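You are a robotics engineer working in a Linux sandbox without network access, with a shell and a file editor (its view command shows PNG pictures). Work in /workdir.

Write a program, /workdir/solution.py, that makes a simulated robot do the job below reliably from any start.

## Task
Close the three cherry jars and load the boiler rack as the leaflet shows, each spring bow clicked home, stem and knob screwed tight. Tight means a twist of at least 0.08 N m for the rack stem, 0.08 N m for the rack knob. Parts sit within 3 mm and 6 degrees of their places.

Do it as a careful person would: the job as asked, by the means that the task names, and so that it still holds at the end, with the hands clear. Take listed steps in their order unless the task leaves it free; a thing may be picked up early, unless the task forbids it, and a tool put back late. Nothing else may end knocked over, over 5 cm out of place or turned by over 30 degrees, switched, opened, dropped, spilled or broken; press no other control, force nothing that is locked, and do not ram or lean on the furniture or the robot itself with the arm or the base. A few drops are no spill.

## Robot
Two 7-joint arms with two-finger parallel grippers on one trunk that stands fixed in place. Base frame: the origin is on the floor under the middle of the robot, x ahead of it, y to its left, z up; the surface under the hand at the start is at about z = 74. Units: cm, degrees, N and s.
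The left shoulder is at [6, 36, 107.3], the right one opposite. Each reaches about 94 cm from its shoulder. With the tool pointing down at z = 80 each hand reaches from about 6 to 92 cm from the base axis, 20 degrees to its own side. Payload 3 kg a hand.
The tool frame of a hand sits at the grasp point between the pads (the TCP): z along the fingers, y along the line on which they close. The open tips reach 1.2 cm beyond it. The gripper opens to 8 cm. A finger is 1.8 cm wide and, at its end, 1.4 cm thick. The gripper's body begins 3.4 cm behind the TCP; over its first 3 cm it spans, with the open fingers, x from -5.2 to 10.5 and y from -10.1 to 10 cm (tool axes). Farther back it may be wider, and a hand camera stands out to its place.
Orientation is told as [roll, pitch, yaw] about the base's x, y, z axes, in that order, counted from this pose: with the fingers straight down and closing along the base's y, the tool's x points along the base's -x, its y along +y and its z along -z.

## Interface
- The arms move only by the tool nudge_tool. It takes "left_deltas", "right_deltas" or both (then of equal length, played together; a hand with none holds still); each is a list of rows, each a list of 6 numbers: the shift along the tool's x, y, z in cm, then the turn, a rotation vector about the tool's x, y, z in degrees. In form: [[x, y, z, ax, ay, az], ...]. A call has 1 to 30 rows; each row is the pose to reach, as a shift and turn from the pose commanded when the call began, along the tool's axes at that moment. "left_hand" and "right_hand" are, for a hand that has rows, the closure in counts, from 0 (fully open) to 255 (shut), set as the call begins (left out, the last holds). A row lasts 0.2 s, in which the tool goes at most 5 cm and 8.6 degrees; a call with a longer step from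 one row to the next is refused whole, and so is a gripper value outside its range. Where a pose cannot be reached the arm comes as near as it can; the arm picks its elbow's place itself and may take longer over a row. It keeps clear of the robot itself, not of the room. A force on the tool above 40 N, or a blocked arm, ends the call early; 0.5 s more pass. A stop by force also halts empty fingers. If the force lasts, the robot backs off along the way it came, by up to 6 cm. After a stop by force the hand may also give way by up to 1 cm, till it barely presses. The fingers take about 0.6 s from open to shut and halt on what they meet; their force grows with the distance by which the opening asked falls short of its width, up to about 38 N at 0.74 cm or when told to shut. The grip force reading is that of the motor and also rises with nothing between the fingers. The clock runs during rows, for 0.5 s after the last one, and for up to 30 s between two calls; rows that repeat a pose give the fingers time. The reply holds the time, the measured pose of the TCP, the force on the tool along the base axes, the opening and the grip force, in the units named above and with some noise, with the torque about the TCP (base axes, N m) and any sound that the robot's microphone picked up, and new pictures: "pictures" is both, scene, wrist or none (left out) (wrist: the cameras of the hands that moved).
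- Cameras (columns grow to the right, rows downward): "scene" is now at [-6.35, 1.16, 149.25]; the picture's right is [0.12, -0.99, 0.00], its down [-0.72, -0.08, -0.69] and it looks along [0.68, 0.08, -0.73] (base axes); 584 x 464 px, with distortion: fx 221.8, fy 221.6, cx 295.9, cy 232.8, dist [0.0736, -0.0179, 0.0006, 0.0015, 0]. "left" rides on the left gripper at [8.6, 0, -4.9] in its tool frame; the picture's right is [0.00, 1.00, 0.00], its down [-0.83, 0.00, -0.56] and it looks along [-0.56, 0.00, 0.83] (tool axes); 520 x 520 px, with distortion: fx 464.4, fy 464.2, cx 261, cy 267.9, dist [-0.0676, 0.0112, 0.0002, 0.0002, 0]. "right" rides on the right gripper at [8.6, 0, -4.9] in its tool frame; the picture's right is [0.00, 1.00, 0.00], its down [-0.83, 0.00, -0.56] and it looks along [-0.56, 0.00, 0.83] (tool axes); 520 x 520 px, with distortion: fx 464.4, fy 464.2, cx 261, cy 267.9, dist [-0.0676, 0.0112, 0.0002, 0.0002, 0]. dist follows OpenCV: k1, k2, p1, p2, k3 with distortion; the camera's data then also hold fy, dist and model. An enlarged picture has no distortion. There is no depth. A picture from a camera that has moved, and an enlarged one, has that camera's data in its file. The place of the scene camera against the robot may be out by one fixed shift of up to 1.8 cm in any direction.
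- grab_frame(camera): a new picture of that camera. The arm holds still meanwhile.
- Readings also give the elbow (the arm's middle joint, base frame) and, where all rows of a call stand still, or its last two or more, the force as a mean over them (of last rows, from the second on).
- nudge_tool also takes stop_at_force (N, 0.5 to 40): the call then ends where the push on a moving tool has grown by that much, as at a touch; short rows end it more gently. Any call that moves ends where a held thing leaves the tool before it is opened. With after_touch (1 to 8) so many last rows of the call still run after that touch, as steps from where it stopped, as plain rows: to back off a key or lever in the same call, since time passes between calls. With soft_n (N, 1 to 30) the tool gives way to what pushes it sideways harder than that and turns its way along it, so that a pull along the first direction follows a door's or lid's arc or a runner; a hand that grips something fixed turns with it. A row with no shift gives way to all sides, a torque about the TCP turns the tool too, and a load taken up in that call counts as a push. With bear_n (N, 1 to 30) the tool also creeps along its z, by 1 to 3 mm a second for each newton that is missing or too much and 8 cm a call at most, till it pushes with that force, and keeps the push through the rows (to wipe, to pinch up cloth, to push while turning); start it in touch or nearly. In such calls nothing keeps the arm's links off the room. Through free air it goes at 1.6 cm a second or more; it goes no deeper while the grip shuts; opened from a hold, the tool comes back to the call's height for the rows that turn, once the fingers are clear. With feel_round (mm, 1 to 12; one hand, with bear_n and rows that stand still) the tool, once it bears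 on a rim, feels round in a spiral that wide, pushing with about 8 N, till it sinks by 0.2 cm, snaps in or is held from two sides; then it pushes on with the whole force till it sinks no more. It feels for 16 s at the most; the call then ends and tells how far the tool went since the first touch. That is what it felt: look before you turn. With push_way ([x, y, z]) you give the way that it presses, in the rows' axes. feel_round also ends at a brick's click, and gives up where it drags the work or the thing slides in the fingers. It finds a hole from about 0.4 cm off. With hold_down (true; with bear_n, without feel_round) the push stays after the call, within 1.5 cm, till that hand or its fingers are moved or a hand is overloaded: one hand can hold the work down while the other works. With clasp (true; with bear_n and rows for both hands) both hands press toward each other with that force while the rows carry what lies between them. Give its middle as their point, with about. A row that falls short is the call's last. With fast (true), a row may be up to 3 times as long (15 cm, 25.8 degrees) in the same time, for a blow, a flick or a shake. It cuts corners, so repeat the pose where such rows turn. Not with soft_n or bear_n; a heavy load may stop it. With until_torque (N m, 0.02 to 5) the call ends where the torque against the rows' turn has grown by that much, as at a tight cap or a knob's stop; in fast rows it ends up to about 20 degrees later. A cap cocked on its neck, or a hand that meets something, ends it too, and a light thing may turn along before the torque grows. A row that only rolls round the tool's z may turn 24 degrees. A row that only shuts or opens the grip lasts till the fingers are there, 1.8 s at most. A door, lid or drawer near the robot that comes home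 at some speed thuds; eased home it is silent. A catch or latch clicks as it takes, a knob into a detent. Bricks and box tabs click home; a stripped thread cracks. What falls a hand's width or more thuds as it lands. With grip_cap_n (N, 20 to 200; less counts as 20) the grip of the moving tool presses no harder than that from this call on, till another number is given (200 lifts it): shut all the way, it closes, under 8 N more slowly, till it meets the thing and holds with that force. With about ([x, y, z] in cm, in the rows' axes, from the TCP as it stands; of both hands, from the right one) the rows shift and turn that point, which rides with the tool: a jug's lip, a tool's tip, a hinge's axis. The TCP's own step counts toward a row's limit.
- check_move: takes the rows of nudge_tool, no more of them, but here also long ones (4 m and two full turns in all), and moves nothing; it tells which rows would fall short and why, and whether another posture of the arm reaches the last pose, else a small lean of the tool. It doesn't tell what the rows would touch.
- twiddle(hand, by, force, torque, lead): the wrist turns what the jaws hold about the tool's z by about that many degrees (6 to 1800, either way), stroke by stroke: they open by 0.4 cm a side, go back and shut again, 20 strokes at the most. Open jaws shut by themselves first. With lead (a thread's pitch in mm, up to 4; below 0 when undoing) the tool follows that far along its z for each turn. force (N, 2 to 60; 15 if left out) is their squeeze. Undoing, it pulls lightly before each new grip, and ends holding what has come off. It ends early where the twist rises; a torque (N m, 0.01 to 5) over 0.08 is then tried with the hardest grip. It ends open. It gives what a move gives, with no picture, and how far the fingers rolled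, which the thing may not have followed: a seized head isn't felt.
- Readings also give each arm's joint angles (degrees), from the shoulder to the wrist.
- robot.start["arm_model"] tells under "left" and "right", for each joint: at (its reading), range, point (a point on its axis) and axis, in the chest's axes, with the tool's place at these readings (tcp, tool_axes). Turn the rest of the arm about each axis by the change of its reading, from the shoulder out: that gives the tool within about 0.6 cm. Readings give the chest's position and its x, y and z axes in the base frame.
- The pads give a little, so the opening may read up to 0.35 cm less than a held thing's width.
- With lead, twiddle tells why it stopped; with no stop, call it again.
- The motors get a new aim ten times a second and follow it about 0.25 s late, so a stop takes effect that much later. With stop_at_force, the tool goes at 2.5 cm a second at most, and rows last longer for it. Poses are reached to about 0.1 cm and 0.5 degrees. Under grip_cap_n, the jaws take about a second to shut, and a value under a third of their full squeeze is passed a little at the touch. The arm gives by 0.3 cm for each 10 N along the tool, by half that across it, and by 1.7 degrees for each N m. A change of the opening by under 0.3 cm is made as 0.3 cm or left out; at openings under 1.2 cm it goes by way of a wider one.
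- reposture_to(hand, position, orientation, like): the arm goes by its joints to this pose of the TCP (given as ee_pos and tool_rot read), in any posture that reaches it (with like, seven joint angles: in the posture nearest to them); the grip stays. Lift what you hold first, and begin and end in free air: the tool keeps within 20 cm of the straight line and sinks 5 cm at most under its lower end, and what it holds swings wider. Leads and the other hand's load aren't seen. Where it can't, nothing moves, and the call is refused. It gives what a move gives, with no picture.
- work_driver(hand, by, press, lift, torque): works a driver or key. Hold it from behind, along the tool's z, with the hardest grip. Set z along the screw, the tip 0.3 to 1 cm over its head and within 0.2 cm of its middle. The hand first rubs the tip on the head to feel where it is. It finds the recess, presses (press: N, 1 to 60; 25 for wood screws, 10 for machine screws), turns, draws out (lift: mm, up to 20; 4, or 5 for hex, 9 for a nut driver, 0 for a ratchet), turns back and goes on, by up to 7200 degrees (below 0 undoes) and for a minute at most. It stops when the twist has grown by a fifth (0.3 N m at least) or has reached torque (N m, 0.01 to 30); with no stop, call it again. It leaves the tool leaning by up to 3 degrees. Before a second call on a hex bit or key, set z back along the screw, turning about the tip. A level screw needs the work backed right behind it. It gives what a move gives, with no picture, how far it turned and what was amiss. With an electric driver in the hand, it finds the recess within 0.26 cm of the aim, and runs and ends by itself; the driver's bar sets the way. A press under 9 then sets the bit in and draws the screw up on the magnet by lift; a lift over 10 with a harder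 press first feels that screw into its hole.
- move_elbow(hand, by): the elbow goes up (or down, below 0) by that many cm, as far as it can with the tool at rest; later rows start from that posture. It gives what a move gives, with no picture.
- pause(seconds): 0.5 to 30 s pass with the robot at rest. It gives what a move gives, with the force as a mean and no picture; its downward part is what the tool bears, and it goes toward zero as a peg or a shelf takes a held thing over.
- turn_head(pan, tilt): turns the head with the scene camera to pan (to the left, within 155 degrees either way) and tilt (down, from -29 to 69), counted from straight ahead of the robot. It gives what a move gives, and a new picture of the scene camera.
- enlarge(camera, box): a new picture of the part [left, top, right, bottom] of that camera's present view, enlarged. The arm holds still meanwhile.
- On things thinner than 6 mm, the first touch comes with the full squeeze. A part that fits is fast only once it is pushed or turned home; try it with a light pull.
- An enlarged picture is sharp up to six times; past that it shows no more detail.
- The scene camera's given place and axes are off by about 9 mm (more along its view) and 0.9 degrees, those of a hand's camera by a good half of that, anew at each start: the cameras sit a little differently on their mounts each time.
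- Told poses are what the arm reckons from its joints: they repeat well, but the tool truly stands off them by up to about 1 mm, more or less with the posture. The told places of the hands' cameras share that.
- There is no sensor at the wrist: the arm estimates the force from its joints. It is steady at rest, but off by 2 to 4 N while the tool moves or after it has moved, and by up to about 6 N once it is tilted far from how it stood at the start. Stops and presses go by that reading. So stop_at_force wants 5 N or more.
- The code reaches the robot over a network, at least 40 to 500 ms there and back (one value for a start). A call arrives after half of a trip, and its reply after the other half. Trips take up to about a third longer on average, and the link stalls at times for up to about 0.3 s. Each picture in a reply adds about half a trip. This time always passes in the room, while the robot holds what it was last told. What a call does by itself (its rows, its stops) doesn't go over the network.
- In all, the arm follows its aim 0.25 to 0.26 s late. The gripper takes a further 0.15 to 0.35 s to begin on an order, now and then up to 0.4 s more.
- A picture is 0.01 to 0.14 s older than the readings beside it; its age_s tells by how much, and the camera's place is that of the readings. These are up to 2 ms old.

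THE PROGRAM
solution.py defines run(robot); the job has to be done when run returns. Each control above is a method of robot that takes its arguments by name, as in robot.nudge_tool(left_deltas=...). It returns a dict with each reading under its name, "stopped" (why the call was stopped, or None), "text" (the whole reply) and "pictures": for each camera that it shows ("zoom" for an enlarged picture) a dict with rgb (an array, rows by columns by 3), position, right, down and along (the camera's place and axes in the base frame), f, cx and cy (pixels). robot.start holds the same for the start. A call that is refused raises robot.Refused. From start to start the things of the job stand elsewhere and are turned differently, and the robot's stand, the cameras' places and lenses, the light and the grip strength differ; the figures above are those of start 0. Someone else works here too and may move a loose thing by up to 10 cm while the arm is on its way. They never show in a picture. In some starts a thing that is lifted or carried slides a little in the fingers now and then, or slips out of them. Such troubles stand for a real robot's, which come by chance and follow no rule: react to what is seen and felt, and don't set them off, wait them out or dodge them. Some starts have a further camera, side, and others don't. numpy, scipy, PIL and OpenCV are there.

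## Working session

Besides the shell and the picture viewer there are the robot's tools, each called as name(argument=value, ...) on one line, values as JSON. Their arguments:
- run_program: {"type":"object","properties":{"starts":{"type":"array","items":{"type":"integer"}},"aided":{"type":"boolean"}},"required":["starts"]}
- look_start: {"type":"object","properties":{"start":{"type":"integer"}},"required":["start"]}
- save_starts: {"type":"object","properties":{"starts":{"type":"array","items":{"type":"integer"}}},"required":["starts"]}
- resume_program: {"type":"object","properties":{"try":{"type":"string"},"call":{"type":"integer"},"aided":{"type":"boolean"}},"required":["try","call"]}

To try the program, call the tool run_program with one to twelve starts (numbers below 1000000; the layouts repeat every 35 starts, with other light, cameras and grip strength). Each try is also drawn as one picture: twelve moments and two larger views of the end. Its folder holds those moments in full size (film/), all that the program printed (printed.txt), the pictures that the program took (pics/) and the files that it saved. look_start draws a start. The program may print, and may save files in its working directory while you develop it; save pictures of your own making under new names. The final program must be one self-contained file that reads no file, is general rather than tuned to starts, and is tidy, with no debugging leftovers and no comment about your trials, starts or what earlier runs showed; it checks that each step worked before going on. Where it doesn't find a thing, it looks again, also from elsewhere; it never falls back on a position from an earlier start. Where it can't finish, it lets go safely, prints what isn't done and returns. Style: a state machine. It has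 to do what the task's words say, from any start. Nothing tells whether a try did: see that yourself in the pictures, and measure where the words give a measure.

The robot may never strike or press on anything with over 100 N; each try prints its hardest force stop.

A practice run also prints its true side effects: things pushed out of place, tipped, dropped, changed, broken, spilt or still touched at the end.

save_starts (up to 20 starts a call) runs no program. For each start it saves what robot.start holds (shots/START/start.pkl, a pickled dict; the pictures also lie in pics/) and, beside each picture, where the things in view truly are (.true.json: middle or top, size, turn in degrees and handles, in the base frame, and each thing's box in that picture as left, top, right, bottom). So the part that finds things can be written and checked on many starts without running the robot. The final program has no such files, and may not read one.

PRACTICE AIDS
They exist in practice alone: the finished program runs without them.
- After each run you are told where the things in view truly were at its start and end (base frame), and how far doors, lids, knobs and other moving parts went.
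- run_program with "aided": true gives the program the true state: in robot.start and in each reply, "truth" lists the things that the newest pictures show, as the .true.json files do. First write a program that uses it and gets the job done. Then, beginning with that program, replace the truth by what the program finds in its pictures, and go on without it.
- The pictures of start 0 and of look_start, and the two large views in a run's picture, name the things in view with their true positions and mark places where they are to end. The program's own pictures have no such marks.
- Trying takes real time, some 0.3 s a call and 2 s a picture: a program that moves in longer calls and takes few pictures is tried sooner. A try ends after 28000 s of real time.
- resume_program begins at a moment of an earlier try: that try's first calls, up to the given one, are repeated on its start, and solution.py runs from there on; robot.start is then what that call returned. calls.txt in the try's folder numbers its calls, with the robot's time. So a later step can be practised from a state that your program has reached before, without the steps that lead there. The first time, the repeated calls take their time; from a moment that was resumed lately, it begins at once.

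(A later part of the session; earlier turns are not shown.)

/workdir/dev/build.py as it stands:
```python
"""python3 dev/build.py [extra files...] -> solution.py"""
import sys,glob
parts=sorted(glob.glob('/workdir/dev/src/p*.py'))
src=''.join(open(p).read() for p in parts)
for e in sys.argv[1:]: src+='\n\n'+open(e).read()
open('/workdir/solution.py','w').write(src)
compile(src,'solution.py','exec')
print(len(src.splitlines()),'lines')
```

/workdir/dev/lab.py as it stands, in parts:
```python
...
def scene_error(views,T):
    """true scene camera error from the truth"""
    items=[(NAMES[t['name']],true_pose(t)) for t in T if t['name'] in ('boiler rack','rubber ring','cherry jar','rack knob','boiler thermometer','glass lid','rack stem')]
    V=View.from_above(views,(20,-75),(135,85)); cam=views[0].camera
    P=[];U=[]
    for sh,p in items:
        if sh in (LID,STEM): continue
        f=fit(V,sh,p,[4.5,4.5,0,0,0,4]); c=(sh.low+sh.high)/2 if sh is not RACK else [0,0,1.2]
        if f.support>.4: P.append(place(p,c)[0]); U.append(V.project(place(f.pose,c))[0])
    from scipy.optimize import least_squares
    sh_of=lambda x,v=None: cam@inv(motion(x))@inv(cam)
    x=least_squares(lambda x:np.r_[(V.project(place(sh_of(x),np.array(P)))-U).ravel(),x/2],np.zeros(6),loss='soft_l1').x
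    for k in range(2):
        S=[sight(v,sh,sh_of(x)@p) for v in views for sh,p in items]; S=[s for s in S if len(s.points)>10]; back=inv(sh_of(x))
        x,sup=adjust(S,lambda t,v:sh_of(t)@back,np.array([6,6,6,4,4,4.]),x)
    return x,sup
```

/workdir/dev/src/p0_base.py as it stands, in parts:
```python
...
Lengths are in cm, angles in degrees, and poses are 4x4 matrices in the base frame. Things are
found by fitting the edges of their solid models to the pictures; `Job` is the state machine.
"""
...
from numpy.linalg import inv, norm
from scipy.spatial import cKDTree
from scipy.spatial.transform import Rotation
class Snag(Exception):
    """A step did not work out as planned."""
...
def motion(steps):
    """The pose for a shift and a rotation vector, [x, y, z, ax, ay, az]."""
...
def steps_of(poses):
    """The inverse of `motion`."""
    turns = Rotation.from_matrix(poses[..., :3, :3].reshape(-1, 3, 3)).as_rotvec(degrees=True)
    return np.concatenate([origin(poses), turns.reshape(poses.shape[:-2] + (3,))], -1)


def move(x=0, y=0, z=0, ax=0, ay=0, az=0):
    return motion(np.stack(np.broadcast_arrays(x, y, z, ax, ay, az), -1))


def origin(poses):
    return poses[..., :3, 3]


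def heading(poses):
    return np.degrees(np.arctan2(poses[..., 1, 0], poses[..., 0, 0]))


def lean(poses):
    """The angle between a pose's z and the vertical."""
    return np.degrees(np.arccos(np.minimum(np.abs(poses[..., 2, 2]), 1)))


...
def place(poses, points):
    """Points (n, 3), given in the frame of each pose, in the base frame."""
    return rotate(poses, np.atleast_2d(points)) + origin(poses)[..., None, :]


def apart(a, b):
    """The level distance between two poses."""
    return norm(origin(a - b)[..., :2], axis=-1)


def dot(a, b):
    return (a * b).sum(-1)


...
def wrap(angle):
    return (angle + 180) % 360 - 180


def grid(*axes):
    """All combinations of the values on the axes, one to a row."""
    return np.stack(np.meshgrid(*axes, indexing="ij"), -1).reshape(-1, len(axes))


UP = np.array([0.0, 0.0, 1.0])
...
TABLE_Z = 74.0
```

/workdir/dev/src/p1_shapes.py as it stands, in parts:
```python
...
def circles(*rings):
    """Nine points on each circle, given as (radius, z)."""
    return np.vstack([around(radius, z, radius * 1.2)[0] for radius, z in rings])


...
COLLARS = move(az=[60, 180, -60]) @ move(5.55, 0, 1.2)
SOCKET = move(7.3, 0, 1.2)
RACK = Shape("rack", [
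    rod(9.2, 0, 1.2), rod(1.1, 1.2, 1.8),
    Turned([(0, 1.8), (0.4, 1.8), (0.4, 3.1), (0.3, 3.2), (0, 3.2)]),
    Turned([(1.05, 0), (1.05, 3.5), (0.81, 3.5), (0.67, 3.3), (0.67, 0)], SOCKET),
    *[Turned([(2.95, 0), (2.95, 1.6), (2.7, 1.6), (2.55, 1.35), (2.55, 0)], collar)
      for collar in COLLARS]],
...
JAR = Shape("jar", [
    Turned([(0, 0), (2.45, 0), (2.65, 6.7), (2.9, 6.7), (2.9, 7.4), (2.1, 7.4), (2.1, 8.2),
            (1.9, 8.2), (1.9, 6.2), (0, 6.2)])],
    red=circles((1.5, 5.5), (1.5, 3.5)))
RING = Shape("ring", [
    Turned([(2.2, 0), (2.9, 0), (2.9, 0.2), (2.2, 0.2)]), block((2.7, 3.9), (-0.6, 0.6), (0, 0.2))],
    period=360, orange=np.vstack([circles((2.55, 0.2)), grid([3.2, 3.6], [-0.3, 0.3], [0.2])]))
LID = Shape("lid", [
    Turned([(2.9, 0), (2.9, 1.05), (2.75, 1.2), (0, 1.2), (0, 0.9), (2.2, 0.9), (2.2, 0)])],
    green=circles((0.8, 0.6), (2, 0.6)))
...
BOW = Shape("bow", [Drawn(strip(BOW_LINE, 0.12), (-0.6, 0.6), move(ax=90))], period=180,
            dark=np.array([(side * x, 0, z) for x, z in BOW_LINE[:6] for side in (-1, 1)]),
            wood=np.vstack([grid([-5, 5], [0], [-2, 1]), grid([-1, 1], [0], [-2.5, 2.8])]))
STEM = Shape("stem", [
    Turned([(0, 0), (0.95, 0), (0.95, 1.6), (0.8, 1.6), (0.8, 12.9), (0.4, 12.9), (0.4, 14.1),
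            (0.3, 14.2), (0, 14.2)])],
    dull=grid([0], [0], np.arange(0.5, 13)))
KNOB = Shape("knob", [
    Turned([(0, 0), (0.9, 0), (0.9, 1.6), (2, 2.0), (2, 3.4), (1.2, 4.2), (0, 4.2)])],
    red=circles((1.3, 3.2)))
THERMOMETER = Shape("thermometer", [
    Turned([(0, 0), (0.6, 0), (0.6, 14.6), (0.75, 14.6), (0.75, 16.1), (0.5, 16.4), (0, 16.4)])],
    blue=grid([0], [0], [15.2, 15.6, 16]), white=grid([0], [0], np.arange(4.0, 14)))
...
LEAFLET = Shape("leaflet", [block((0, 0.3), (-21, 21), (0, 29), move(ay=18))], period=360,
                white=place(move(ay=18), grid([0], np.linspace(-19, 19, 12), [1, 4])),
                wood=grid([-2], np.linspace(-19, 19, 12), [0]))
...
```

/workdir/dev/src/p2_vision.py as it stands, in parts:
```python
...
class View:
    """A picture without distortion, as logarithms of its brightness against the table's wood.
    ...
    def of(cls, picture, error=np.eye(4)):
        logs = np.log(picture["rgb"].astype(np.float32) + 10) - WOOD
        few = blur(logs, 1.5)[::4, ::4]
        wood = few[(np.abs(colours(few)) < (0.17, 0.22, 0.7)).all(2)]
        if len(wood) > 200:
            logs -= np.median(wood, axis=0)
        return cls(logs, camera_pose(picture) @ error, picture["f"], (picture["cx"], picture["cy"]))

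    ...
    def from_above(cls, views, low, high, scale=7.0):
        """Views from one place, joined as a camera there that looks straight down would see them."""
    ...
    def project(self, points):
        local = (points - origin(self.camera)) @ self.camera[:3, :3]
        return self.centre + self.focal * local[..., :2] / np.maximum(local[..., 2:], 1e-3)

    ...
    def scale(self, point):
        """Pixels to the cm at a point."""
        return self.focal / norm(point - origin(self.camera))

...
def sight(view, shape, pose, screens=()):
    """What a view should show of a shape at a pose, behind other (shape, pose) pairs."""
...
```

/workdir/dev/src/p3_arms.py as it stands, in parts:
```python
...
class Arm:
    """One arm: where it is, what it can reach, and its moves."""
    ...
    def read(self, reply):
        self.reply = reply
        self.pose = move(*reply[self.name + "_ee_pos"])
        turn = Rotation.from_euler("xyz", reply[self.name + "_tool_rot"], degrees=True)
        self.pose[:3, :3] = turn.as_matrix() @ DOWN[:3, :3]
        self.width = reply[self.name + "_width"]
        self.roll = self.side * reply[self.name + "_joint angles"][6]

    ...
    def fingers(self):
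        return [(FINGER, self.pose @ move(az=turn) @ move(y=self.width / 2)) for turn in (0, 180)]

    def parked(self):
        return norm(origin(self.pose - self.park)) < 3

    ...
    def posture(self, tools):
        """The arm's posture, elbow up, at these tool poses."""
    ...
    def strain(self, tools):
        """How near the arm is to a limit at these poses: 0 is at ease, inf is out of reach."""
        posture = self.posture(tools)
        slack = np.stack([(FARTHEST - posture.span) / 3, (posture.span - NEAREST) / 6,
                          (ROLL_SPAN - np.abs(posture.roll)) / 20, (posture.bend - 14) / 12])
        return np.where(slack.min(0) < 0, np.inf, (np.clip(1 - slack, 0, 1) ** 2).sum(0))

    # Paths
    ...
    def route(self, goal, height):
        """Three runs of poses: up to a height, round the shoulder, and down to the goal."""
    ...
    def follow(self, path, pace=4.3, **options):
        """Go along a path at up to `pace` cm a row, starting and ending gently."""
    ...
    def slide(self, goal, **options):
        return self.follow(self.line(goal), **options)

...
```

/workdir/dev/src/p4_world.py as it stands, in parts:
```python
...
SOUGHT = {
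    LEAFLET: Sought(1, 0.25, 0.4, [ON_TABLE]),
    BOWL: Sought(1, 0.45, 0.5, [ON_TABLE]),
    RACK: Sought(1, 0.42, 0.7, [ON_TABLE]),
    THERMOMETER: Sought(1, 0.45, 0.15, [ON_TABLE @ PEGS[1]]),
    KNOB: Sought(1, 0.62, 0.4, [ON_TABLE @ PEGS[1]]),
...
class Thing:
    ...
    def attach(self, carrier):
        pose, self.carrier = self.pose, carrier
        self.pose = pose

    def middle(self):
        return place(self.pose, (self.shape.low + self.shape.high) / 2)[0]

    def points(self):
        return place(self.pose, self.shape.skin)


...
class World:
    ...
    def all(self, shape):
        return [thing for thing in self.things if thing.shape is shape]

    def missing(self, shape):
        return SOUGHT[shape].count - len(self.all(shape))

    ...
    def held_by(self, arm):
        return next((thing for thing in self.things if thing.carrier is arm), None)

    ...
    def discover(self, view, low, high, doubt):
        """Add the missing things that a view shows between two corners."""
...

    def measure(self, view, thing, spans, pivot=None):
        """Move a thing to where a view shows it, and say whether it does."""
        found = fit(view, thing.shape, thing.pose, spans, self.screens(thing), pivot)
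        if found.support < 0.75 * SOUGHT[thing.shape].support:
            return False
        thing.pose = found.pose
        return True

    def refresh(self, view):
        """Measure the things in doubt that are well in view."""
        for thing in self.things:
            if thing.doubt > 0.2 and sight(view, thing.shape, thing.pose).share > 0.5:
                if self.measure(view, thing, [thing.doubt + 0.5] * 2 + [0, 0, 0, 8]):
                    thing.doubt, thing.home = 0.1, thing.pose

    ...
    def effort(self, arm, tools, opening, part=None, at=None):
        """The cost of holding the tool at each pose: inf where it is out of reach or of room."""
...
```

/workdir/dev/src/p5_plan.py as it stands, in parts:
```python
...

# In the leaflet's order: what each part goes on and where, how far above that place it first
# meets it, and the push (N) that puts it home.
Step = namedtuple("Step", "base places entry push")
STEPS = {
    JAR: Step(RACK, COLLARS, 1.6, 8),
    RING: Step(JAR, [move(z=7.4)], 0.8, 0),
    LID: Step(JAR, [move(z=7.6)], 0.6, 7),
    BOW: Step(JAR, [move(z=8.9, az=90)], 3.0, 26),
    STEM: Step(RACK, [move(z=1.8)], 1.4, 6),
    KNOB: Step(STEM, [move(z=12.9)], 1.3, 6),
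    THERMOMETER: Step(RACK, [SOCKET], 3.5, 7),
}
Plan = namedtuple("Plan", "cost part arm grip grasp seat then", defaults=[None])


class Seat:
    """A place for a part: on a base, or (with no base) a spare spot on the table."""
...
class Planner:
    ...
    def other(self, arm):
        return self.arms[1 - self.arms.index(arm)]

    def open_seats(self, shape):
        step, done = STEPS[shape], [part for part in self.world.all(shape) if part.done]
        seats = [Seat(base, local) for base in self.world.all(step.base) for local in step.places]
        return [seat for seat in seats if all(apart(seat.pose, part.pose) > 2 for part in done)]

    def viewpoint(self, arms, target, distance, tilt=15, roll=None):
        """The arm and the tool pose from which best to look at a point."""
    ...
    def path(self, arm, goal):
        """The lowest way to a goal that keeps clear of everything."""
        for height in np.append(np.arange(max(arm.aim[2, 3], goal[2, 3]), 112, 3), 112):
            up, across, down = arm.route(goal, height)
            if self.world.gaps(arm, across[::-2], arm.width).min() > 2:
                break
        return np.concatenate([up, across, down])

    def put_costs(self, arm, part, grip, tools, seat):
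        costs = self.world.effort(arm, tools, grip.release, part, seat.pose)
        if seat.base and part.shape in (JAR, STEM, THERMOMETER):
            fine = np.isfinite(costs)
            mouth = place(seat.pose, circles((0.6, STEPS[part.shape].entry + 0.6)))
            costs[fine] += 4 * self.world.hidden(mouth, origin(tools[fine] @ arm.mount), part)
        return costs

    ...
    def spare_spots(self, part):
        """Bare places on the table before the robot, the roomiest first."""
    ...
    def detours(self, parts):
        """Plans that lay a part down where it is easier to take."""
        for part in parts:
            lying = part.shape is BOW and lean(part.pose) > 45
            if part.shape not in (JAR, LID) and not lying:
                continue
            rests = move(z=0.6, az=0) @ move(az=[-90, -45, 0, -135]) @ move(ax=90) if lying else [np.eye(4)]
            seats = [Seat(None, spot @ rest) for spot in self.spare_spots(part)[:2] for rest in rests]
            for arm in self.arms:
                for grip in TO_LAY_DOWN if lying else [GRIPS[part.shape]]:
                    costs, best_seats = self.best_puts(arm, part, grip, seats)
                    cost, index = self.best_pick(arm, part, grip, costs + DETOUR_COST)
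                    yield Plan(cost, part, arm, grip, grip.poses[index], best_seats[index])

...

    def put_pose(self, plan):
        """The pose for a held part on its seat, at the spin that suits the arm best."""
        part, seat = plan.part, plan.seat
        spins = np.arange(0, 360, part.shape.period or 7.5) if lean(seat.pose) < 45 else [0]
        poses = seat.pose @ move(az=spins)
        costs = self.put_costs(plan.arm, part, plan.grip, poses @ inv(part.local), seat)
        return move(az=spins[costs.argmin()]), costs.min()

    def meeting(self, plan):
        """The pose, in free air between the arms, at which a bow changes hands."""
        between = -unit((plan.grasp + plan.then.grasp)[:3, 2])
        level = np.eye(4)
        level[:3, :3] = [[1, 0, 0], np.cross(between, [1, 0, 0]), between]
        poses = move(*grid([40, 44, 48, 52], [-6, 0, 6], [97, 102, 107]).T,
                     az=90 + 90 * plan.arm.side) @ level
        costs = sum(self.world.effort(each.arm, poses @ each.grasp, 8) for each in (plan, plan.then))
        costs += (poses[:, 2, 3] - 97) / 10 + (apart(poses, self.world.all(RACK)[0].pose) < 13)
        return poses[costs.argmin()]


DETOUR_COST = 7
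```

```bash
cd /workdir; python3 - <<'E'
p='dev/src/p5_plan.py'; s=open(p).read()
s=s.replace('''# In the leaflet's order: what each part goes on and where, how far above that place it first
# meets it, and the push (N) that puts it home.
Step = namedtuple("Step", "base places entry push")
STEPS = {
    JAR: Step(RACK, COLLARS, 1.6, 8),
    RING: Step(JAR, [move(z=7.4)], 0.8, 0),
    LID: Step(JAR, [move(z=7.6)], 0.6, 7),
    BOW: Step(JAR, [move(z=8.9, az=90)], 3.0, 26),
    STEM: Step(RACK, [move(z=1.8)], 1.4, 6),
    KNOB: Step(STEM, [move(z=12.9)], 1.3, 6),
    THERMOMETER: Step(RACK, [SOCKET], 3.5, 7),
}
''','''# In the leaflet's order: what each part goes on and where, how far above that place it first
# meets it, the push (N) that puts it home, and the depth that is then left to screw.
Step = namedtuple("Step", "base places entry push thread", defaults=[0])
STEPS = {
    JAR: Step(RACK, COLLARS, 1.6, 8),
    RING: Step(JAR, [move(z=7.4)], 0.8, 0),
    LID: Step(JAR, [move(z=7.6)], 0.6, 7),
    BOW: Step(JAR, [move(z=8.9, az=90)], 3.0, 26),
    STEM: Step(RACK, [move(z=1.8)], 1.4, 6, 0.5),
    KNOB: Step(STEM, [move(z=12.9)], 1.3, 6, 0.8),
    THERMOMETER: Step(RACK, [SOCKET], 3.5, 7),
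}
SET_DOWN = Step(None, [], 0, 6)
DETOUR_COST = 7
''').replace('''

DETOUR_COST = 7
''','\n',1) if False else s.replace('''# In the leaflet's order: what each part goes on and where, how far above that place it first
# meets it, and the push (N) that puts it home.
Step = namedtuple("Step", "base places entry push")
''','''# In the leaflet's order: what each part goes on and where, how far above that place it first
# meets it, the push (N) that puts it home, and the depth that is then left to screw.
Step = namedtuple("Step", "base places entry push thread", defaults=[0])
''').replace('1.4, 6),','1.4, 6, 0.5),').replace('1.3, 6),','1.3, 6, 0.8),').replace('''

DETOUR_COST = 7
''','').replace('Plan = namedtuple(','SET_DOWN = Step(None, [], 0, 6)\nDETOUR_COST = 7\nPlan = namedtuple(')
s=s.replace('''            rests = move(z=0.6, az=0) @ move(az=[-90, -45, 0, -135]) @ move(ax=90) if lying else [np.eye(4)]
            seats = [Seat(None, spot @ rest) for spot in self.spare_spots(part)[:2] for rest in rests]
''','''            rests = move(z=0.6, az=[90, 45, 135, 0, 180]) @ move(ax=90) if lying else [np.eye(4)]
            seats = [Seat(None, spot @ rest) for spot in self.spare_spots(part)[:2] for rest in rests]
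''')
s=s.replace('''        costs += (poses[:, 2, 3] - 97) / 10 + (apart(poses, self.world.all(RACK)[0].pose) < 13)
''','''        costs += norm(origin(poses) - [46, 0, 97], axis=1) / 15
        costs += apart(poses, self.world.all(RACK)[0].pose) < 12
''')
s=s.replace('''        """The pose for a held part on its seat, at the spin that suits the arm best."""
        part, seat = plan.part, plan.seat
        spins = np.arange(0, 360, part.shape.period or 7.5) if lean(seat.pose) < 45 else [0]
        poses = seat.pose @ move(az=spins)
        costs = self.put_costs(plan.arm, part, plan.grip, poses @ inv(part.local), seat)
        return move(az=spins[costs.argmin()]), costs.min()
''','''        """The seat of a held part, spun as far as its symmetry allows to suit the arm."""
        part, seat = plan.part, plan.seat
        spins = move(az=np.arange(0, 360, part.shape.period or 7.5) if lean(seat.pose) < 45 else [0])
        costs = self.put_costs(plan.arm, part, plan.grip, seat.pose @ spins @ inv(part.local), seat)
        if np.isinf(costs.min()):
            raise Snag(f"there is no room to put the {part.shape.name} in place")
        return Seat(seat.base, seat.local @ spins[costs.argmin()])
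''').replace('def put_pose(','def best_spin(')
open(p,'w').write(s if s.endswith('\n') else s+'\n')

p='dev/src/p3_arms.py'; s=open(p).read()
s=s.replace('''        return np.where(slack.min(0) < 0, np.inf, (np.clip(1 - slack, 0, 1) ** 2).sum(0))
''','''        costs = (np.clip(1 - slack, 0, 1) ** 2).sum(0) + (posture.span - 50).clip(0) / 40
        return np.where(slack.min(0) < 0, np.inf, costs)
''')
s+='''
    def twiddle(self, **options):
        self.read(self.robot.twiddle(hand=self.name, **options))
        self.aim = self.pose
        return self.reply["stopped"] or ""
'''
open(p,'w').write(s)

p='dev/src/p4_world.py'; s=open(p).read()
s=s.replace('''    def measure(self, view, thing, spans, pivot=None):''','''    def measure(self, view, thing, spans, pivot=None, share=0.3):''')
s=s.replace('''        if found.support < 0.75 * SOUGHT[thing.shape].support:''','''        if found.support < 0.75 * SOUGHT[thing.shape].support or found.share < share:''')
open(p,'w').write(s)

p='dev/src/p2_vision.py'; s=open(p).read()
s+='''

def camera_error(views, poses):
    """How a hand's camera sits off its mount, from where the rack seems to be in several views.

    Also returns the rack's true pose, and how far (cm) the views still disagree.
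    """
    marks = circles((9, 1.2), (3, 3))

    def rack(values):
        return move(*origin(poses[-1])[:2] + values[6:8], TABLE_Z, az=heading(poses[-1]) + values[8])

    def misfit(values):
        return np.hstack([
            (view.project(place(view.camera @ inv(view.camera @ motion(values[:6])) @ rack(values), marks))
             - view.project(place(pose, marks))).ravel() / view.scale(origin(pose))
            for view, pose in zip(views, poses)])

    values = least_squares(lambda values: np.append(misfit(values), 0.1 * values[:6]), np.zeros(9)).x
    return motion(values[:6]), rack(values), np.sqrt(np.mean(misfit(values) ** 2))
'''
open(p,'w').write(s)
p='dev/src/p0_base.py'; s=open(p).read()
s=s.replace("from scipy.spatial import","from scipy.optimize import least_squares\nfrom scipy.spatial import")
open(p,'w').write(s)
E
cat > dev/src/p6_job.py <<'E'


# ------------------------------------------------------------------------------------------------
# The job
# ------------------------------------------------------------------------------------------------

WORK_AREA = np.array([(24, -65), (112, 72)])
# The last joint's roll, the distance and the tilt of the views that calibrate a hand's camera.
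CALIBRATION_VIEWS = ((-120, 28, 15), (-70, 17, 0), (-25, 26, 30), (25, 17, -10), (70, 27, 0),
                     (120, 18, 15))
THREAD_PITCH, TIGHT = 1.25, 0.12  # mm and N m
MOST_SETBACKS, MOST_ROUNDS = 8, 120


class Job:
    """The state machine. Each state is a method that returns the next one."""

    def __init__(self, robot):
        self.robot = robot
        self.arms = [Arm(robot, name) for name in ("left", "right")]
        self.world = World()
        self.planner = Planner(self.world, self.arms)
        self.uncalibrated, self.reviewed = list(self.arms), []
        self.plan = self.last_seen = None
        self.setbacks = self.rounds = 0

    def run(self):
        state = self.survey
        while state:
            try:
                state = state()
            except (Snag, self.robot.Refused) as snag:
                print(f"{state.__name__}: {snag}")
                self.setbacks += 1
                state = (self.recover if self.setbacks <= MOST_SETBACKS else
                         self.let_go if self.setbacks <= MOST_SETBACKS + 2 else None)
        self.report()

    # Helpers

    @property
    def rack(self):
        return self.world.all(RACK)[0]

    def travel(self, arm, goal, alone=True):
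        if alone:
            self.park(self.planner.other(arm))
        if norm(steps_of(inv(arm.aim) @ goal) * [1, 1, 0.2, 0.3, 0.3, 0.3]) < 2:
            arm.slide(goal)
        else:
            arm.follow(self.planner.path(arm, goal))

    def park(self, arm):
        if not arm.parked():
            arm.follow(self.planner.path(arm, arm.park))

    def look_at(self, target, distance, arms=None, **wishes):
        """A hand's view of a point, or None if no hand can get one."""
        arm, tool = self.planner.viewpoint(arms or self.arms, target, distance, **wishes)
        if arm is None:
            return None
        self.travel(arm, tool)
        if arm.width < 7.5:
            arm.grip(8)
        return arm.look()

    def look_from_head(self):
        """The whole table from the head's camera, joined from six enlargements."""
        whole = self.robot.grab_frame(camera="scene")["pictures"]["scene"]
        lens, tiles = View.of(whole), []
        for xs, zs in (((22, 66), (0, 10)), ((62, 118), (0, 18))):
            for ys in ((-68, -20), (-22, 26), (24, 72)):
                pixels = lens.project(grid(xs, ys, TABLE_Z + np.array(zs))).clip(0, lens.size)
                box = np.hstack([pixels.min(0), pixels.max(0)]).astype(int).tolist()
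                tiles.append(View.of(self.robot.enlarge(camera="scene", box=box)["pictures"]["zoom"]))
        return View.from_above(tiles, WORK_AREA[0] - [4, 10], WORK_AREA[1] + [38, 13])

    def lose(self, thing):
        self.last_seen = thing.middle()
        self.world.things.remove(thing)
        return self.search

    def lacking(self):
        return [shape for shape in (LEAFLET, RACK, *STEPS) if self.world.missing(shape)]

    def holds(self, plan):
        return plan.grip.widths[0] < plan.arm.width < plan.grip.widths[1]

    def step(self):
        return STEPS[self.plan.part.shape] if self.plan.seat.base else SET_DOWN

    # States: finding things

    def survey(self):
        for arm in self.arms:
            if not arm.parked():
                arm.follow(np.concatenate(arm.route(arm.park, 110)))
        self.planner.table = self.look_from_head()
        self.world.discover(self.planner.table, *WORK_AREA, doubt=5)
        return self.search if self.world.missing(RACK) else self.anchor

    def anchor(self):
        """Take the head camera's offset out of the survey, by a first close look at the rack."""
        surveyed = self.rack.pose
        view = self.look_at(self.rack.middle(), 42)
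        if not view or not self.world.measure(view, self.rack, [6.5, 6.5, 1.5, 0, 0, 8]):
            return self.lose(self.rack)
        shift = move(*origin(self.rack.pose - surveyed)[:2])
        self.planner.table.camera = shift @ self.planner.table.camera
        self.rack.pose = shift @ surveyed
        for thing in self.world.things:
            thing.pose, thing.doubt = thing.pose if thing is self.rack else shift @ thing.pose, 2.5
        return self.choose

    def search(self):
        """Look over the table with the hands' cameras until nothing is missing."""
        spots = grid([40, 62, 84], [-42, -14, 14, 42], [TABLE_Z + 2])
        if self.last_seen is not None:
            spots = np.vstack([[*self.last_seen[:2], TABLE_Z + 2], spots])
            spots = spots[np.argsort(norm(spots - spots[0], axis=1))]
        for tilt, roll in ((30, None), (0, -90), (0, 90)):
            for spot in spots:
                view = self.look_at(spot, 38, tilt=tilt, roll=roll)
                if view:
                    self.world.discover(view, spot[:2] - 22, spot[:2] + 22, doubt=1.5)
                if not self.lacking():
                    return self.choose
        return self.let_go

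    def calibrate(self):
        """Find how a hand's camera sits on its mount, from views all round the rack."""
        arm, views, poses = self.uncalibrated[0], [], []
        for roll, distance, tilt in CALIBRATION_VIEWS:
            view = self.look_at(self.rack.middle(), distance, [arm], tilt=tilt, roll=roll * arm.side)
            if view:
                found = fit(view, RACK, self.rack.pose, [2, 2, 2, 2, 2, 4], self.world.screens(self.rack))
                if found.support < SOUGHT[RACK].support:
                    return self.lose(self.rack)
                views.append(view)
                poses.append(found.pose)
        if len(views) < 4:
            raise Snag(f"the {arm.name} hand can't get round the rack")
        error, pose, misfit = camera_error(views, poses)
        if misfit > 0.12:
            self.rack.pose = move(*origin(poses[-1])[:2], TABLE_Z, az=heading(poses[-1]))
            raise Snag("the views of the rack disagree")
        arm.camera_error, self.rack.pose, self.rack.doubt = arm.camera_error @ error, pose, 0.1
        self.uncalibrated.remove(arm)
        return self.choose

    def doubtful(self):
        return [thing for thing in self.world.things
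                if thing.doubt > 0.2 and thing not in self.reviewed]

    def review(self):
        """Take a close look at a thing that was only seen from afar, and at its neighbours."""
        thing = min(self.doubtful(), key=lambda thing: thing.middle()[1])
        self.reviewed.append(thing)
        target = np.append(thing.middle()[:2], min(thing.middle()[2], TABLE_Z + 6))
        view = self.look_at(target, 32 + thing.shape.radius / 2)
        if view:
            self.world.refresh(view)
        if thing.doubt > 0.2 and thing.shape in STEPS:
            return self.lose(thing)
        return self.choose

    def choose(self):
        """Decide what comes next."""
        self.rounds += 1
        if self.rounds > MOST_ROUNDS:
            return self.let_go
        if self.lacking():
            return self.search
        if self.uncalibrated:
            return self.calibrate
        if self.doubtful():
            return self.review
        for shape in STEPS:
            parts = [part for part in self.world.all(shape) if not part.done]
            if parts:
                astray = [part for part in parts if part.carrier]
                self.plan = self.planner.plan(astray or parts, self.planner.open_seats(shape))
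                if np.isinf(self.plan.cost):
                    raise Snag(f"no hand can get at a {shape.name}")
                return self.locate
        return self.let_go

    # States: one part

    def locate(self):
        """Come down over the part, for as long as each look finds it where the last one did."""
        arm, part, grasp = self.plan.arm, self.plan.part, self.plan.grasp
        sway = 8 if part.shape in (STEM, THERMOMETER) else 0
        low = part.points()[:, 2].max() + 2.5 - (part.pose @ grasp)[2, 3]
        for rise in (low + 5, low, low, low):
            before = part.pose
            self.travel(arm, move(z=rise) @ before @ grasp)
            view = arm.look()
            if not self.world.measure(view, part, [1, 1, 0.1, sway, sway, 8], share=0.2):
                arm.slide(move(z=5) @ arm.aim)
                return self.lose(part)
            if apart(before, part.pose) > 0.8:
                return self.choose
            if rise == low and apart(before, part.pose) < 0.15:
                return self.grasp
        raise Snag(f"the {part.shape.name} doesn't keep still")

    def close_on(self, plan, way):
        """Go to the grasp from back along `way`, and take the part."""
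        arm, goal = plan.arm, plan.part.pose @ plan.grasp
        if abs(arm.width - plan.grip.opening) > 0.15:
            arm.grip(plan.grip.opening)
        arm.slide(move(*way * dot(origin(arm.aim - goal), way)) @ goal)
        arm.slide(goal, pace=0.5, stop_at_force=8)
        if norm(origin(arm.pose - goal)) > 0.35:
            raise Snag(f"the fingers met something on the way to the {plan.part.shape.name}")
        arm.grip(0)
        if not self.holds(plan):
            arm.grip(plan.grip.opening)
            raise Snag(f"the fingers didn't get the {plan.part.shape.name}")
        plan.part.carrier, plan.part.local = arm, inv(plan.grasp)

    def grasp(self):
        self.close_on(self.plan, UP)
        self.plan.arm.slide(move(z=5) @ self.plan.arm.aim, pace=1)
        return self.hand_over if self.plan.then else self.carry

    def hand_over(self):
        giver, bow, taking = self.plan.arm, self.plan.part, self.plan.then
        self.travel(giver, self.planner.meeting(self.plan) @ self.plan.grasp)
        taking.arm.grip(taking.grip.opening)
        for back in (9, 4):
            self.travel(taking.arm, bow.pose @ taking.grasp @ move(z=-back), alone=False)
            if not self.holds(self.plan):
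                raise Snag("the bow slipped out")
            view = taking.arm.look()
            view.screens += giver.fingers()
            if not self.world.measure(view, bow, [0.8, 0.4, 0.8, 3, 12, 3], giver.pose):
                raise Snag("the bow isn't where the other hand should hold it")
        self.close_on(taking, -(bow.pose @ taking.grasp)[:3, 2])
        self.plan = taking
        giver.grip(8)
        giver.slide(giver.aim @ move(z=-10))
        return self.carry

    def carry(self):
        """Bring the part over its seat, and line the two up by sight."""
        self.plan = self.plan._replace(seat=self.planner.best_spin(self.plan))
        arm, part, seat = self.plan.arm, self.plan.part, self.plan.seat
        low = self.step().entry + 0.8
        high = max(low + 3, TABLE_Z + 13 - seat.pose[2, 3] if part.shape is STEM else 0)
        self.travel(arm, move(z=high) @ seat.pose @ inv(part.local))
        for _ in range(4):
            self.line_up(arm.look())
            settled = apart(part.pose, seat.pose) < 0.15 and (part.pose - seat.pose)[2, 3] < low + 1
            self.bring(part.pose[2, 3] - seat.pose[2, 3])
            if settled:
                break
            self.bring(low, pace=0.5, stop_at_force=8)
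        return self.insert

    def line_up(self, view):
        """Measure both the part in the fingers and what it goes on."""
        arm, part, base = self.plan.arm, self.plan.part, self.plan.seat.base
        if not self.holds(self.plan):
            raise Snag(f"the {part.shape.name} slipped out")
        if sight(view, part.shape, part.pose).share > 0.15:
            if not any(self.world.measure(view, part, np.multiply([1, 0.2, 1, 3, 12, 3], scale),
                                          arm.pose, share=0.1) for scale in (0.5, 1.5)):
                raise Snag(f"the {part.shape.name} isn't seen in the fingers")
        if base:
            if not self.world.measure(view, self.rack, [0.6, 0.6, 0, 0, 0, 2], share=0.05):
                raise Snag("the rack isn't where it was")
            if base is not self.rack:
                self.world.measure(view, base, [0.2, 0.2, 0, 0, 0, 0], share=0.1)

    def bring(self, rise, **options):
        """Move the held part to so far above its seat."""
        arm, part = self.plan.arm, self.plan.part
        return arm.slide(move(z=rise) @ self.plan.seat.pose @ inv(part.local), **options)

    def insert(self):
        arm, part, seat, step = self.plan.arm, self.plan.part, self.plan.seat, self.step()
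        for _ in range(2):
            depth = 0.2 + 0.03 * step.push if step.push else -0.03
            self.bring(-depth, pace=0.25, stop_at_force=max(step.push, 6))
            if part.shape is BOW and seat.base:
                home = "snap" in arm.reply.get("heard", "")
            else:
                home = (part.pose - seat.pose)[2, 3] < step.thread + 0.28
            if home:
                return self.release
        raise Snag(f"the {part.shape.name} didn't go home")

    def release(self):
        arm, part, seat = self.plan.arm, self.plan.part, self.plan.seat
        part.attach(seat.base)
        if self.step().thread and lean(arm.pose) < 2 and apart(arm.pose, part.pose) < 0.2:
            return self.tighten
        arm.grip(self.plan.grip.release)
        arm.slide(move(z=part.points()[:, 2].max() + 2.5 - arm.aim[2, 3]) @ arm.aim, pace=1)
        return self.regrip if self.step().thread else self.check

    def regrip(self):
        """Take a part that sits on its thread straight from above."""
        arm, part, grip = self.plan.arm, self.plan.part, self.plan.grip
        part.pose = move(z=(part.pose - self.plan.seat.pose)[2, 3]) @ self.plan.seat.pose
        tools = part.pose @ grip.poses[:, 0]
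        costs = self.world.effort(arm, tools, grip.opening, part, part.pose)
        costs += np.abs(arm.posture(tools).roll - arm.roll + arm.mid_roll) / 150
        self.plan = self.plan._replace(grasp=grip.poses[costs.argmin(), 0])
        self.travel(arm, move(z=6) @ tools[costs.argmin()])
        self.close_on(self.plan, UP)
        part.attach(self.plan.seat.base)
        return self.tighten

    def tighten(self):
        arm, part = self.plan.arm, self.plan.part
        tight = any("torque" in arm.twiddle(by=720, lead=THREAD_PITCH, torque=TIGHT) for _ in range(6))
        arm.grip(self.plan.grip.opening)
        part.pose = self.plan.seat.pose
        arm.slide(move(z=5) @ arm.aim, pace=1)
        if not tight:
            raise Snag(f"the {part.shape.name} doesn't get tight")
        return self.check

    def check(self):
        """Look whether the part sits in its place."""
        arm, part, seat = self.plan.arm, self.plan.part, self.plan.seat
        arm.slide(move(z=4) @ arm.aim)
        view = arm.look()
        part.pose = seat.pose
        if not seat.base:
            part.doubt = 0.1
            return self.choose if self.world.measure(view, part, [1, 1, 0, 0, 0, 20]) else self.lose(part)
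        self.world.measure(view, self.rack, [0.4, 0.4, 0, 0, 0, 2], share=0.05)
        if not self.world.measure(view, part, [0.5, 0.5, 0.5, 5, 5, 8], share=0.2):
            return self.lose(part)
        off = steps_of(inv(seat.pose) @ part.pose)
        if norm(off[:3]) > 0.28 or norm(off[3:]) > 5:
            raise Snag(f"the {part.shape.name} doesn't sit right")
        level = next(local for local in STEPS[part.shape].places if apart(local, seat.local) < 1)
        part.local = level @ move(*(inv(level) @ part.local)[:2, 3])
        part.done, self.setbacks = True, 0
        return self.choose

    # States: when something goes wrong, and at the end

    def recover(self):
        """Draw back, then go on with the part in hand, or start on a part afresh."""
        plan = self.plan
        for arm in self.arms:
            if not arm.parked() and not self.world.held_by(arm):
                arm.grip(min(arm.width + 2, 8) if arm.width > 0.5 else 3)
                arm.slide(arm.aim @ move(z=-7) if lean(arm.aim) > 35 else move(z=7) @ arm.aim, pace=1)
        if not plan or plan.part.carrier is not plan.arm or plan.part not in self.world.things:
            return self.choose
        plan.arm.slide(move(z=5) @ plan.arm.aim, pace=1)
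        if not self.holds(plan):
            return self.lose(plan.part)
        return self.hand_over if plan.then else self.carry

    def let_go(self):
        """Put down what is in hand, and take both hands clear."""
        for arm in self.arms:
            self.park(arm)
        return None

    def report(self):
        left = [(shape, SOUGHT[shape].count - sum(part.done for part in self.world.all(shape)))
                for shape in STEPS]
        undone = ", ".join(f"{count} x {shape.name}" for shape, count in left if count)
        print(f"Not in place: {undone}." if undone else "The jars are closed and the rack is loaded.")


def run(robot):
    Job(robot).run()
E
cat > dev/x_dev.py <<'E'
# ---- development wrapper (never part of the final program) ----
import pickle,traceback,time,sys
np.set_printoptions(precision=2,suppress=True,linewidth=200)
_log=open('log.txt','w')
def log(*a): print(*a,file=_log,flush=True)
NAMES={'boiler rack':RACK,'cherry jar':JAR,'rubber ring':RING,'glass lid':LID,'spring bow':BOW,'rack stem':STEM,'rack knob':KNOB,'boiler thermometer':THERMOMETER}
class Spy:
    def __init__(s,r): s.r=r; s.start=r.start; s.Refused=r.Refused; s.n=0; s.truth=None; s.t=0; s.pic=None
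    def __getattr__(s,k):
        def f(**a):
            rep=getattr(s.r,k)(**a); s.n+=1; s.t=rep.get('t',s.t)
            if 'truth' in rep and k=='enlarge': s.truth=rep['truth']; s.pic=rep['pictures']['zoom']; s.picn=s.n
            ex={q:v for q,v in rep.items() if q in('heard','fingers rolled','strokes') or 'out of reach' in q}
            if rep.get('stopped') or ex:
                h=a.get('hand') or ('left' if 'left_deltas' in a else 'right')
                log(f'   [{s.n}] {k} {h} p={rep[h+"_ee_pos"]} F={rep[h+"_ft_force"]} w={rep[h+"_width"]} q={rep[h+"_joint angles"] if any("reach" in q for q in ex) else ""}',(rep['stopped'] or '')[:90],ex or '')
            return rep
        return f
SPY=None; JOB=None; FITS=[]
def truth_off(shape,pose):
    T=[t for t in SPY.truth or [] if NAMES.get(t['name']) is shape]
    if not T: return ''
    c=place(pose,{RACK:[0,0,2.35],RING:[.5,0,.1],BOW:[0,0,-.93]}.get(shape,(shape.low+shape.high)*[0,0,.5]))[0]
    t=min(T,key=lambda t:norm(c-t['centre'])); dy=heading(pose)-t['yaw']-(30 if shape is RACK else 0)
    if shape is BOW: dy=wrap(2*dy)/2
    return f"err={c-t['centre']}"+(f" dyaw={wrap(dy):.1f}" if shape.period else '')+f" tilt={lean(pose):.1f}/{t['tilt']}"
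_measure=World.measure
def measure(self,view,thing,spans,pivot=None,share=.3,**k):
    global fit
    got=[]; f0=fit; before=thing.pose
    def spy(*a,**k): got.append(f0(*a,**k)); return got[-1]
    fit=spy
    try: ok=_measure(self,view,thing,spans,pivot,share,**k)
    finally: fit=f0
    f=got[-1]; held=isinstance(thing.carrier,Arm)
    FITS.append(dict(n=SPY.picn,state=JOB.now,shape=thing.shape.name,guess=before,spans=spans,pivot=pivot,pose=f.pose,support=f.support,ok=ok,camera=view.camera,held=held,
        screens=[(s.name,p) for s,p in self.screens(thing)],fingers=[p for s,p in view.screens],truth=SPY.truth))
    log(f"   [{SPY.picn}] {'held ' if held else ''}{thing.shape.name} {'ok' if ok else 'FAIL'} sup={f.support:.2f} sh={f.share:.2f} moved={origin(f.pose-before)} {truth_off(thing.shape,f.pose)}")
    return ok
World.measure=measure
_ce=camera_error
def camera_error(views,poses):
    r=_ce(views,poses); log('   calib',steps_of(r[0]),'misfit %.3f'%r[2],truth_off(RACK,r[1])); FITS.append(dict(calib=[(v.n,p) for v,p in zip(views,poses)],error=r[0])); return r
_look=Arm.look
def look(self):
    v=_look(self); v.n=SPY.picn; return v
Arm.look=look
def _wrap(name):
    f=getattr(Job,name)
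    def g(self):
        self.now=name; t=time.process_time(); log(f'[{SPY.n}] t={SPY.t} {name}')
        r=f(self)
        if name=='choose' and r==self.locate:
            p=self.plan; log(f'   PLAN {p.part.shape.name} at {origin(p.part.pose)} {p.arm.name} cost={p.cost:.1f} tilt={lean(p.part.pose@p.grasp):.0f} roll={p.arm.posture(p.part.pose@p.grasp).roll:.0f}', 'handover' if p.then else '' if p.seat.base else 'DETOUR')
        if name in('survey','search'): log('   missing',[s.name for s in SOUGHT if self.world.missing(s)])
        return r
    g.__name__=name; setattr(Job,name,g)
for _n in 'survey anchor search calibrate review choose locate grasp hand_over carry insert release regrip tighten check recover let_go inspect unscrew put_back'.split():
    if hasattr(Job,_n): _wrap(_n)
_print=print
def print(*a,**k):
    if 'file' not in k: _print('!!',*a,file=_log,flush=True)
    _print(*a,**k)
def run(robot):
    global SPY,JOB
    SPY=Spy(robot); JOB=Job(SPY)
    try: JOB.run()
    except Exception: log(traceback.format_exc()); print('CRASH',traceback.format_exc()[-300:])
    log('cpu',time.process_time()); pickle.dump(FITS,open('fits.pkl','wb'))
E
python3 dev/build.py dev/x_dev.py
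```

```text
1623 lines
```

run_program(starts=[0], aided=true)

```text
start 0: the program ran to its end; ended at 420 s after 206 calls; force stops 0; side effects: jar glass is still touched; picture: runs/023_start0/film.png
truly, at the start (base frame, cm): boiler rack middle [57.9, 3.7, 76.3], turned 179.0 degrees; cherry jar middle [42.1, 38.7, 78.1], turned -177.0 degrees; rubber ring middle [47.9, -14.9, 76.5], turned 175.0 degrees; glass lid middle [56.8, -15.7, 77.0], turned -95.0 degrees; cherry jar middle [41.5, 15.7, 78.1], turned -62.0 degrees; rubber ring middle [47.2, -23.4, 76.5], turned 175.0 degrees; glass lid middle [56.1, -24.1, 77.0], turned -95.0 degrees; cherry jar middle [53.3, 35.5, 78.1], turned -82.0 degrees; rubber ring middle [46.5, -31.9, 76.5], turned 175.0 degrees; glass lid middle [55.4, -32.6, 77.0], turned -95.0 degrees; boiler thermometer middle [72.4, 37.5, 84.2], turned -119.0 degrees; spring bow middle [71.2, -37.6, 74.6], turned 117.0 degrees; spring bow middle [74.9, -2.1, 74.6], turned -107.0 degrees; spring bow middle [77.6, -26.1, 74.6], turned 42.0 degrees; rack stem middle [65.6, 25.3, 83.1], turned -119.0 degrees; rack knob middle [69.0, 31.4, 78.1], turned -119.0 degrees
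truly, at the end (base frame, cm): boiler rack middle [57.9, 3.7, 76.3], turned 179.0 degrees; cherry jar middle [42.1, 38.7, 78.1], turned -177.0 degrees; rubber ring middle [47.9, -14.9, 76.5], turned 175.0 degrees; glass lid middle [56.8, -15.7, 77.0], turned -95.0 degrees; cherry jar middle [28.3, -71.6, 112.8], turned -120.0 degrees; rubber ring middle [47.2, -23.4, 76.5], turned 175.0 degrees; glass lid middle [56.1, -24.1, 77.0], turned -95.0 degrees; cherry jar middle [53.1, 6.6, 79.3], turned -3.0 degrees; rubber ring middle [46.5, -31.9, 76.5], turned 175.0 degrees; glass lid middle [55.4, -32.6, 77.0], turned -95.0 degrees; boiler thermometer middle [72.4, 37.5, 84.2], turned -119.0 degrees; spring bow middle [71.2, -37.6, 74.6], turned 117.0 degrees; spring bow middle [74.9, -2.1, 74.6], turned -107.0 degrees; spring bow middle [77.6, -26.1, 74.6], turned 42.0 degrees; rack stem middle [65.6, 25.3, 83.1], turned -119.0 degrees; rack knob middle [69.0, 31.4, 78.1], turned -119.0 degrees
insert: the jar didn't go home
insert: the jar didn't go home
insert: the jar didn't go home
insert: the jar didn't go home
insert: the jar didn't go home
insert: the jar didn't go home
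insert: the jar didn't go home
insert: the jar didn't go home
insert: the jar didn't go home
insert: the jar didn't go home
Not in place: 2 x jar, 3 x ring, 3 x lid, 3 x bow, 1 x stem, 1 x knob, 1 x thermometer.
```

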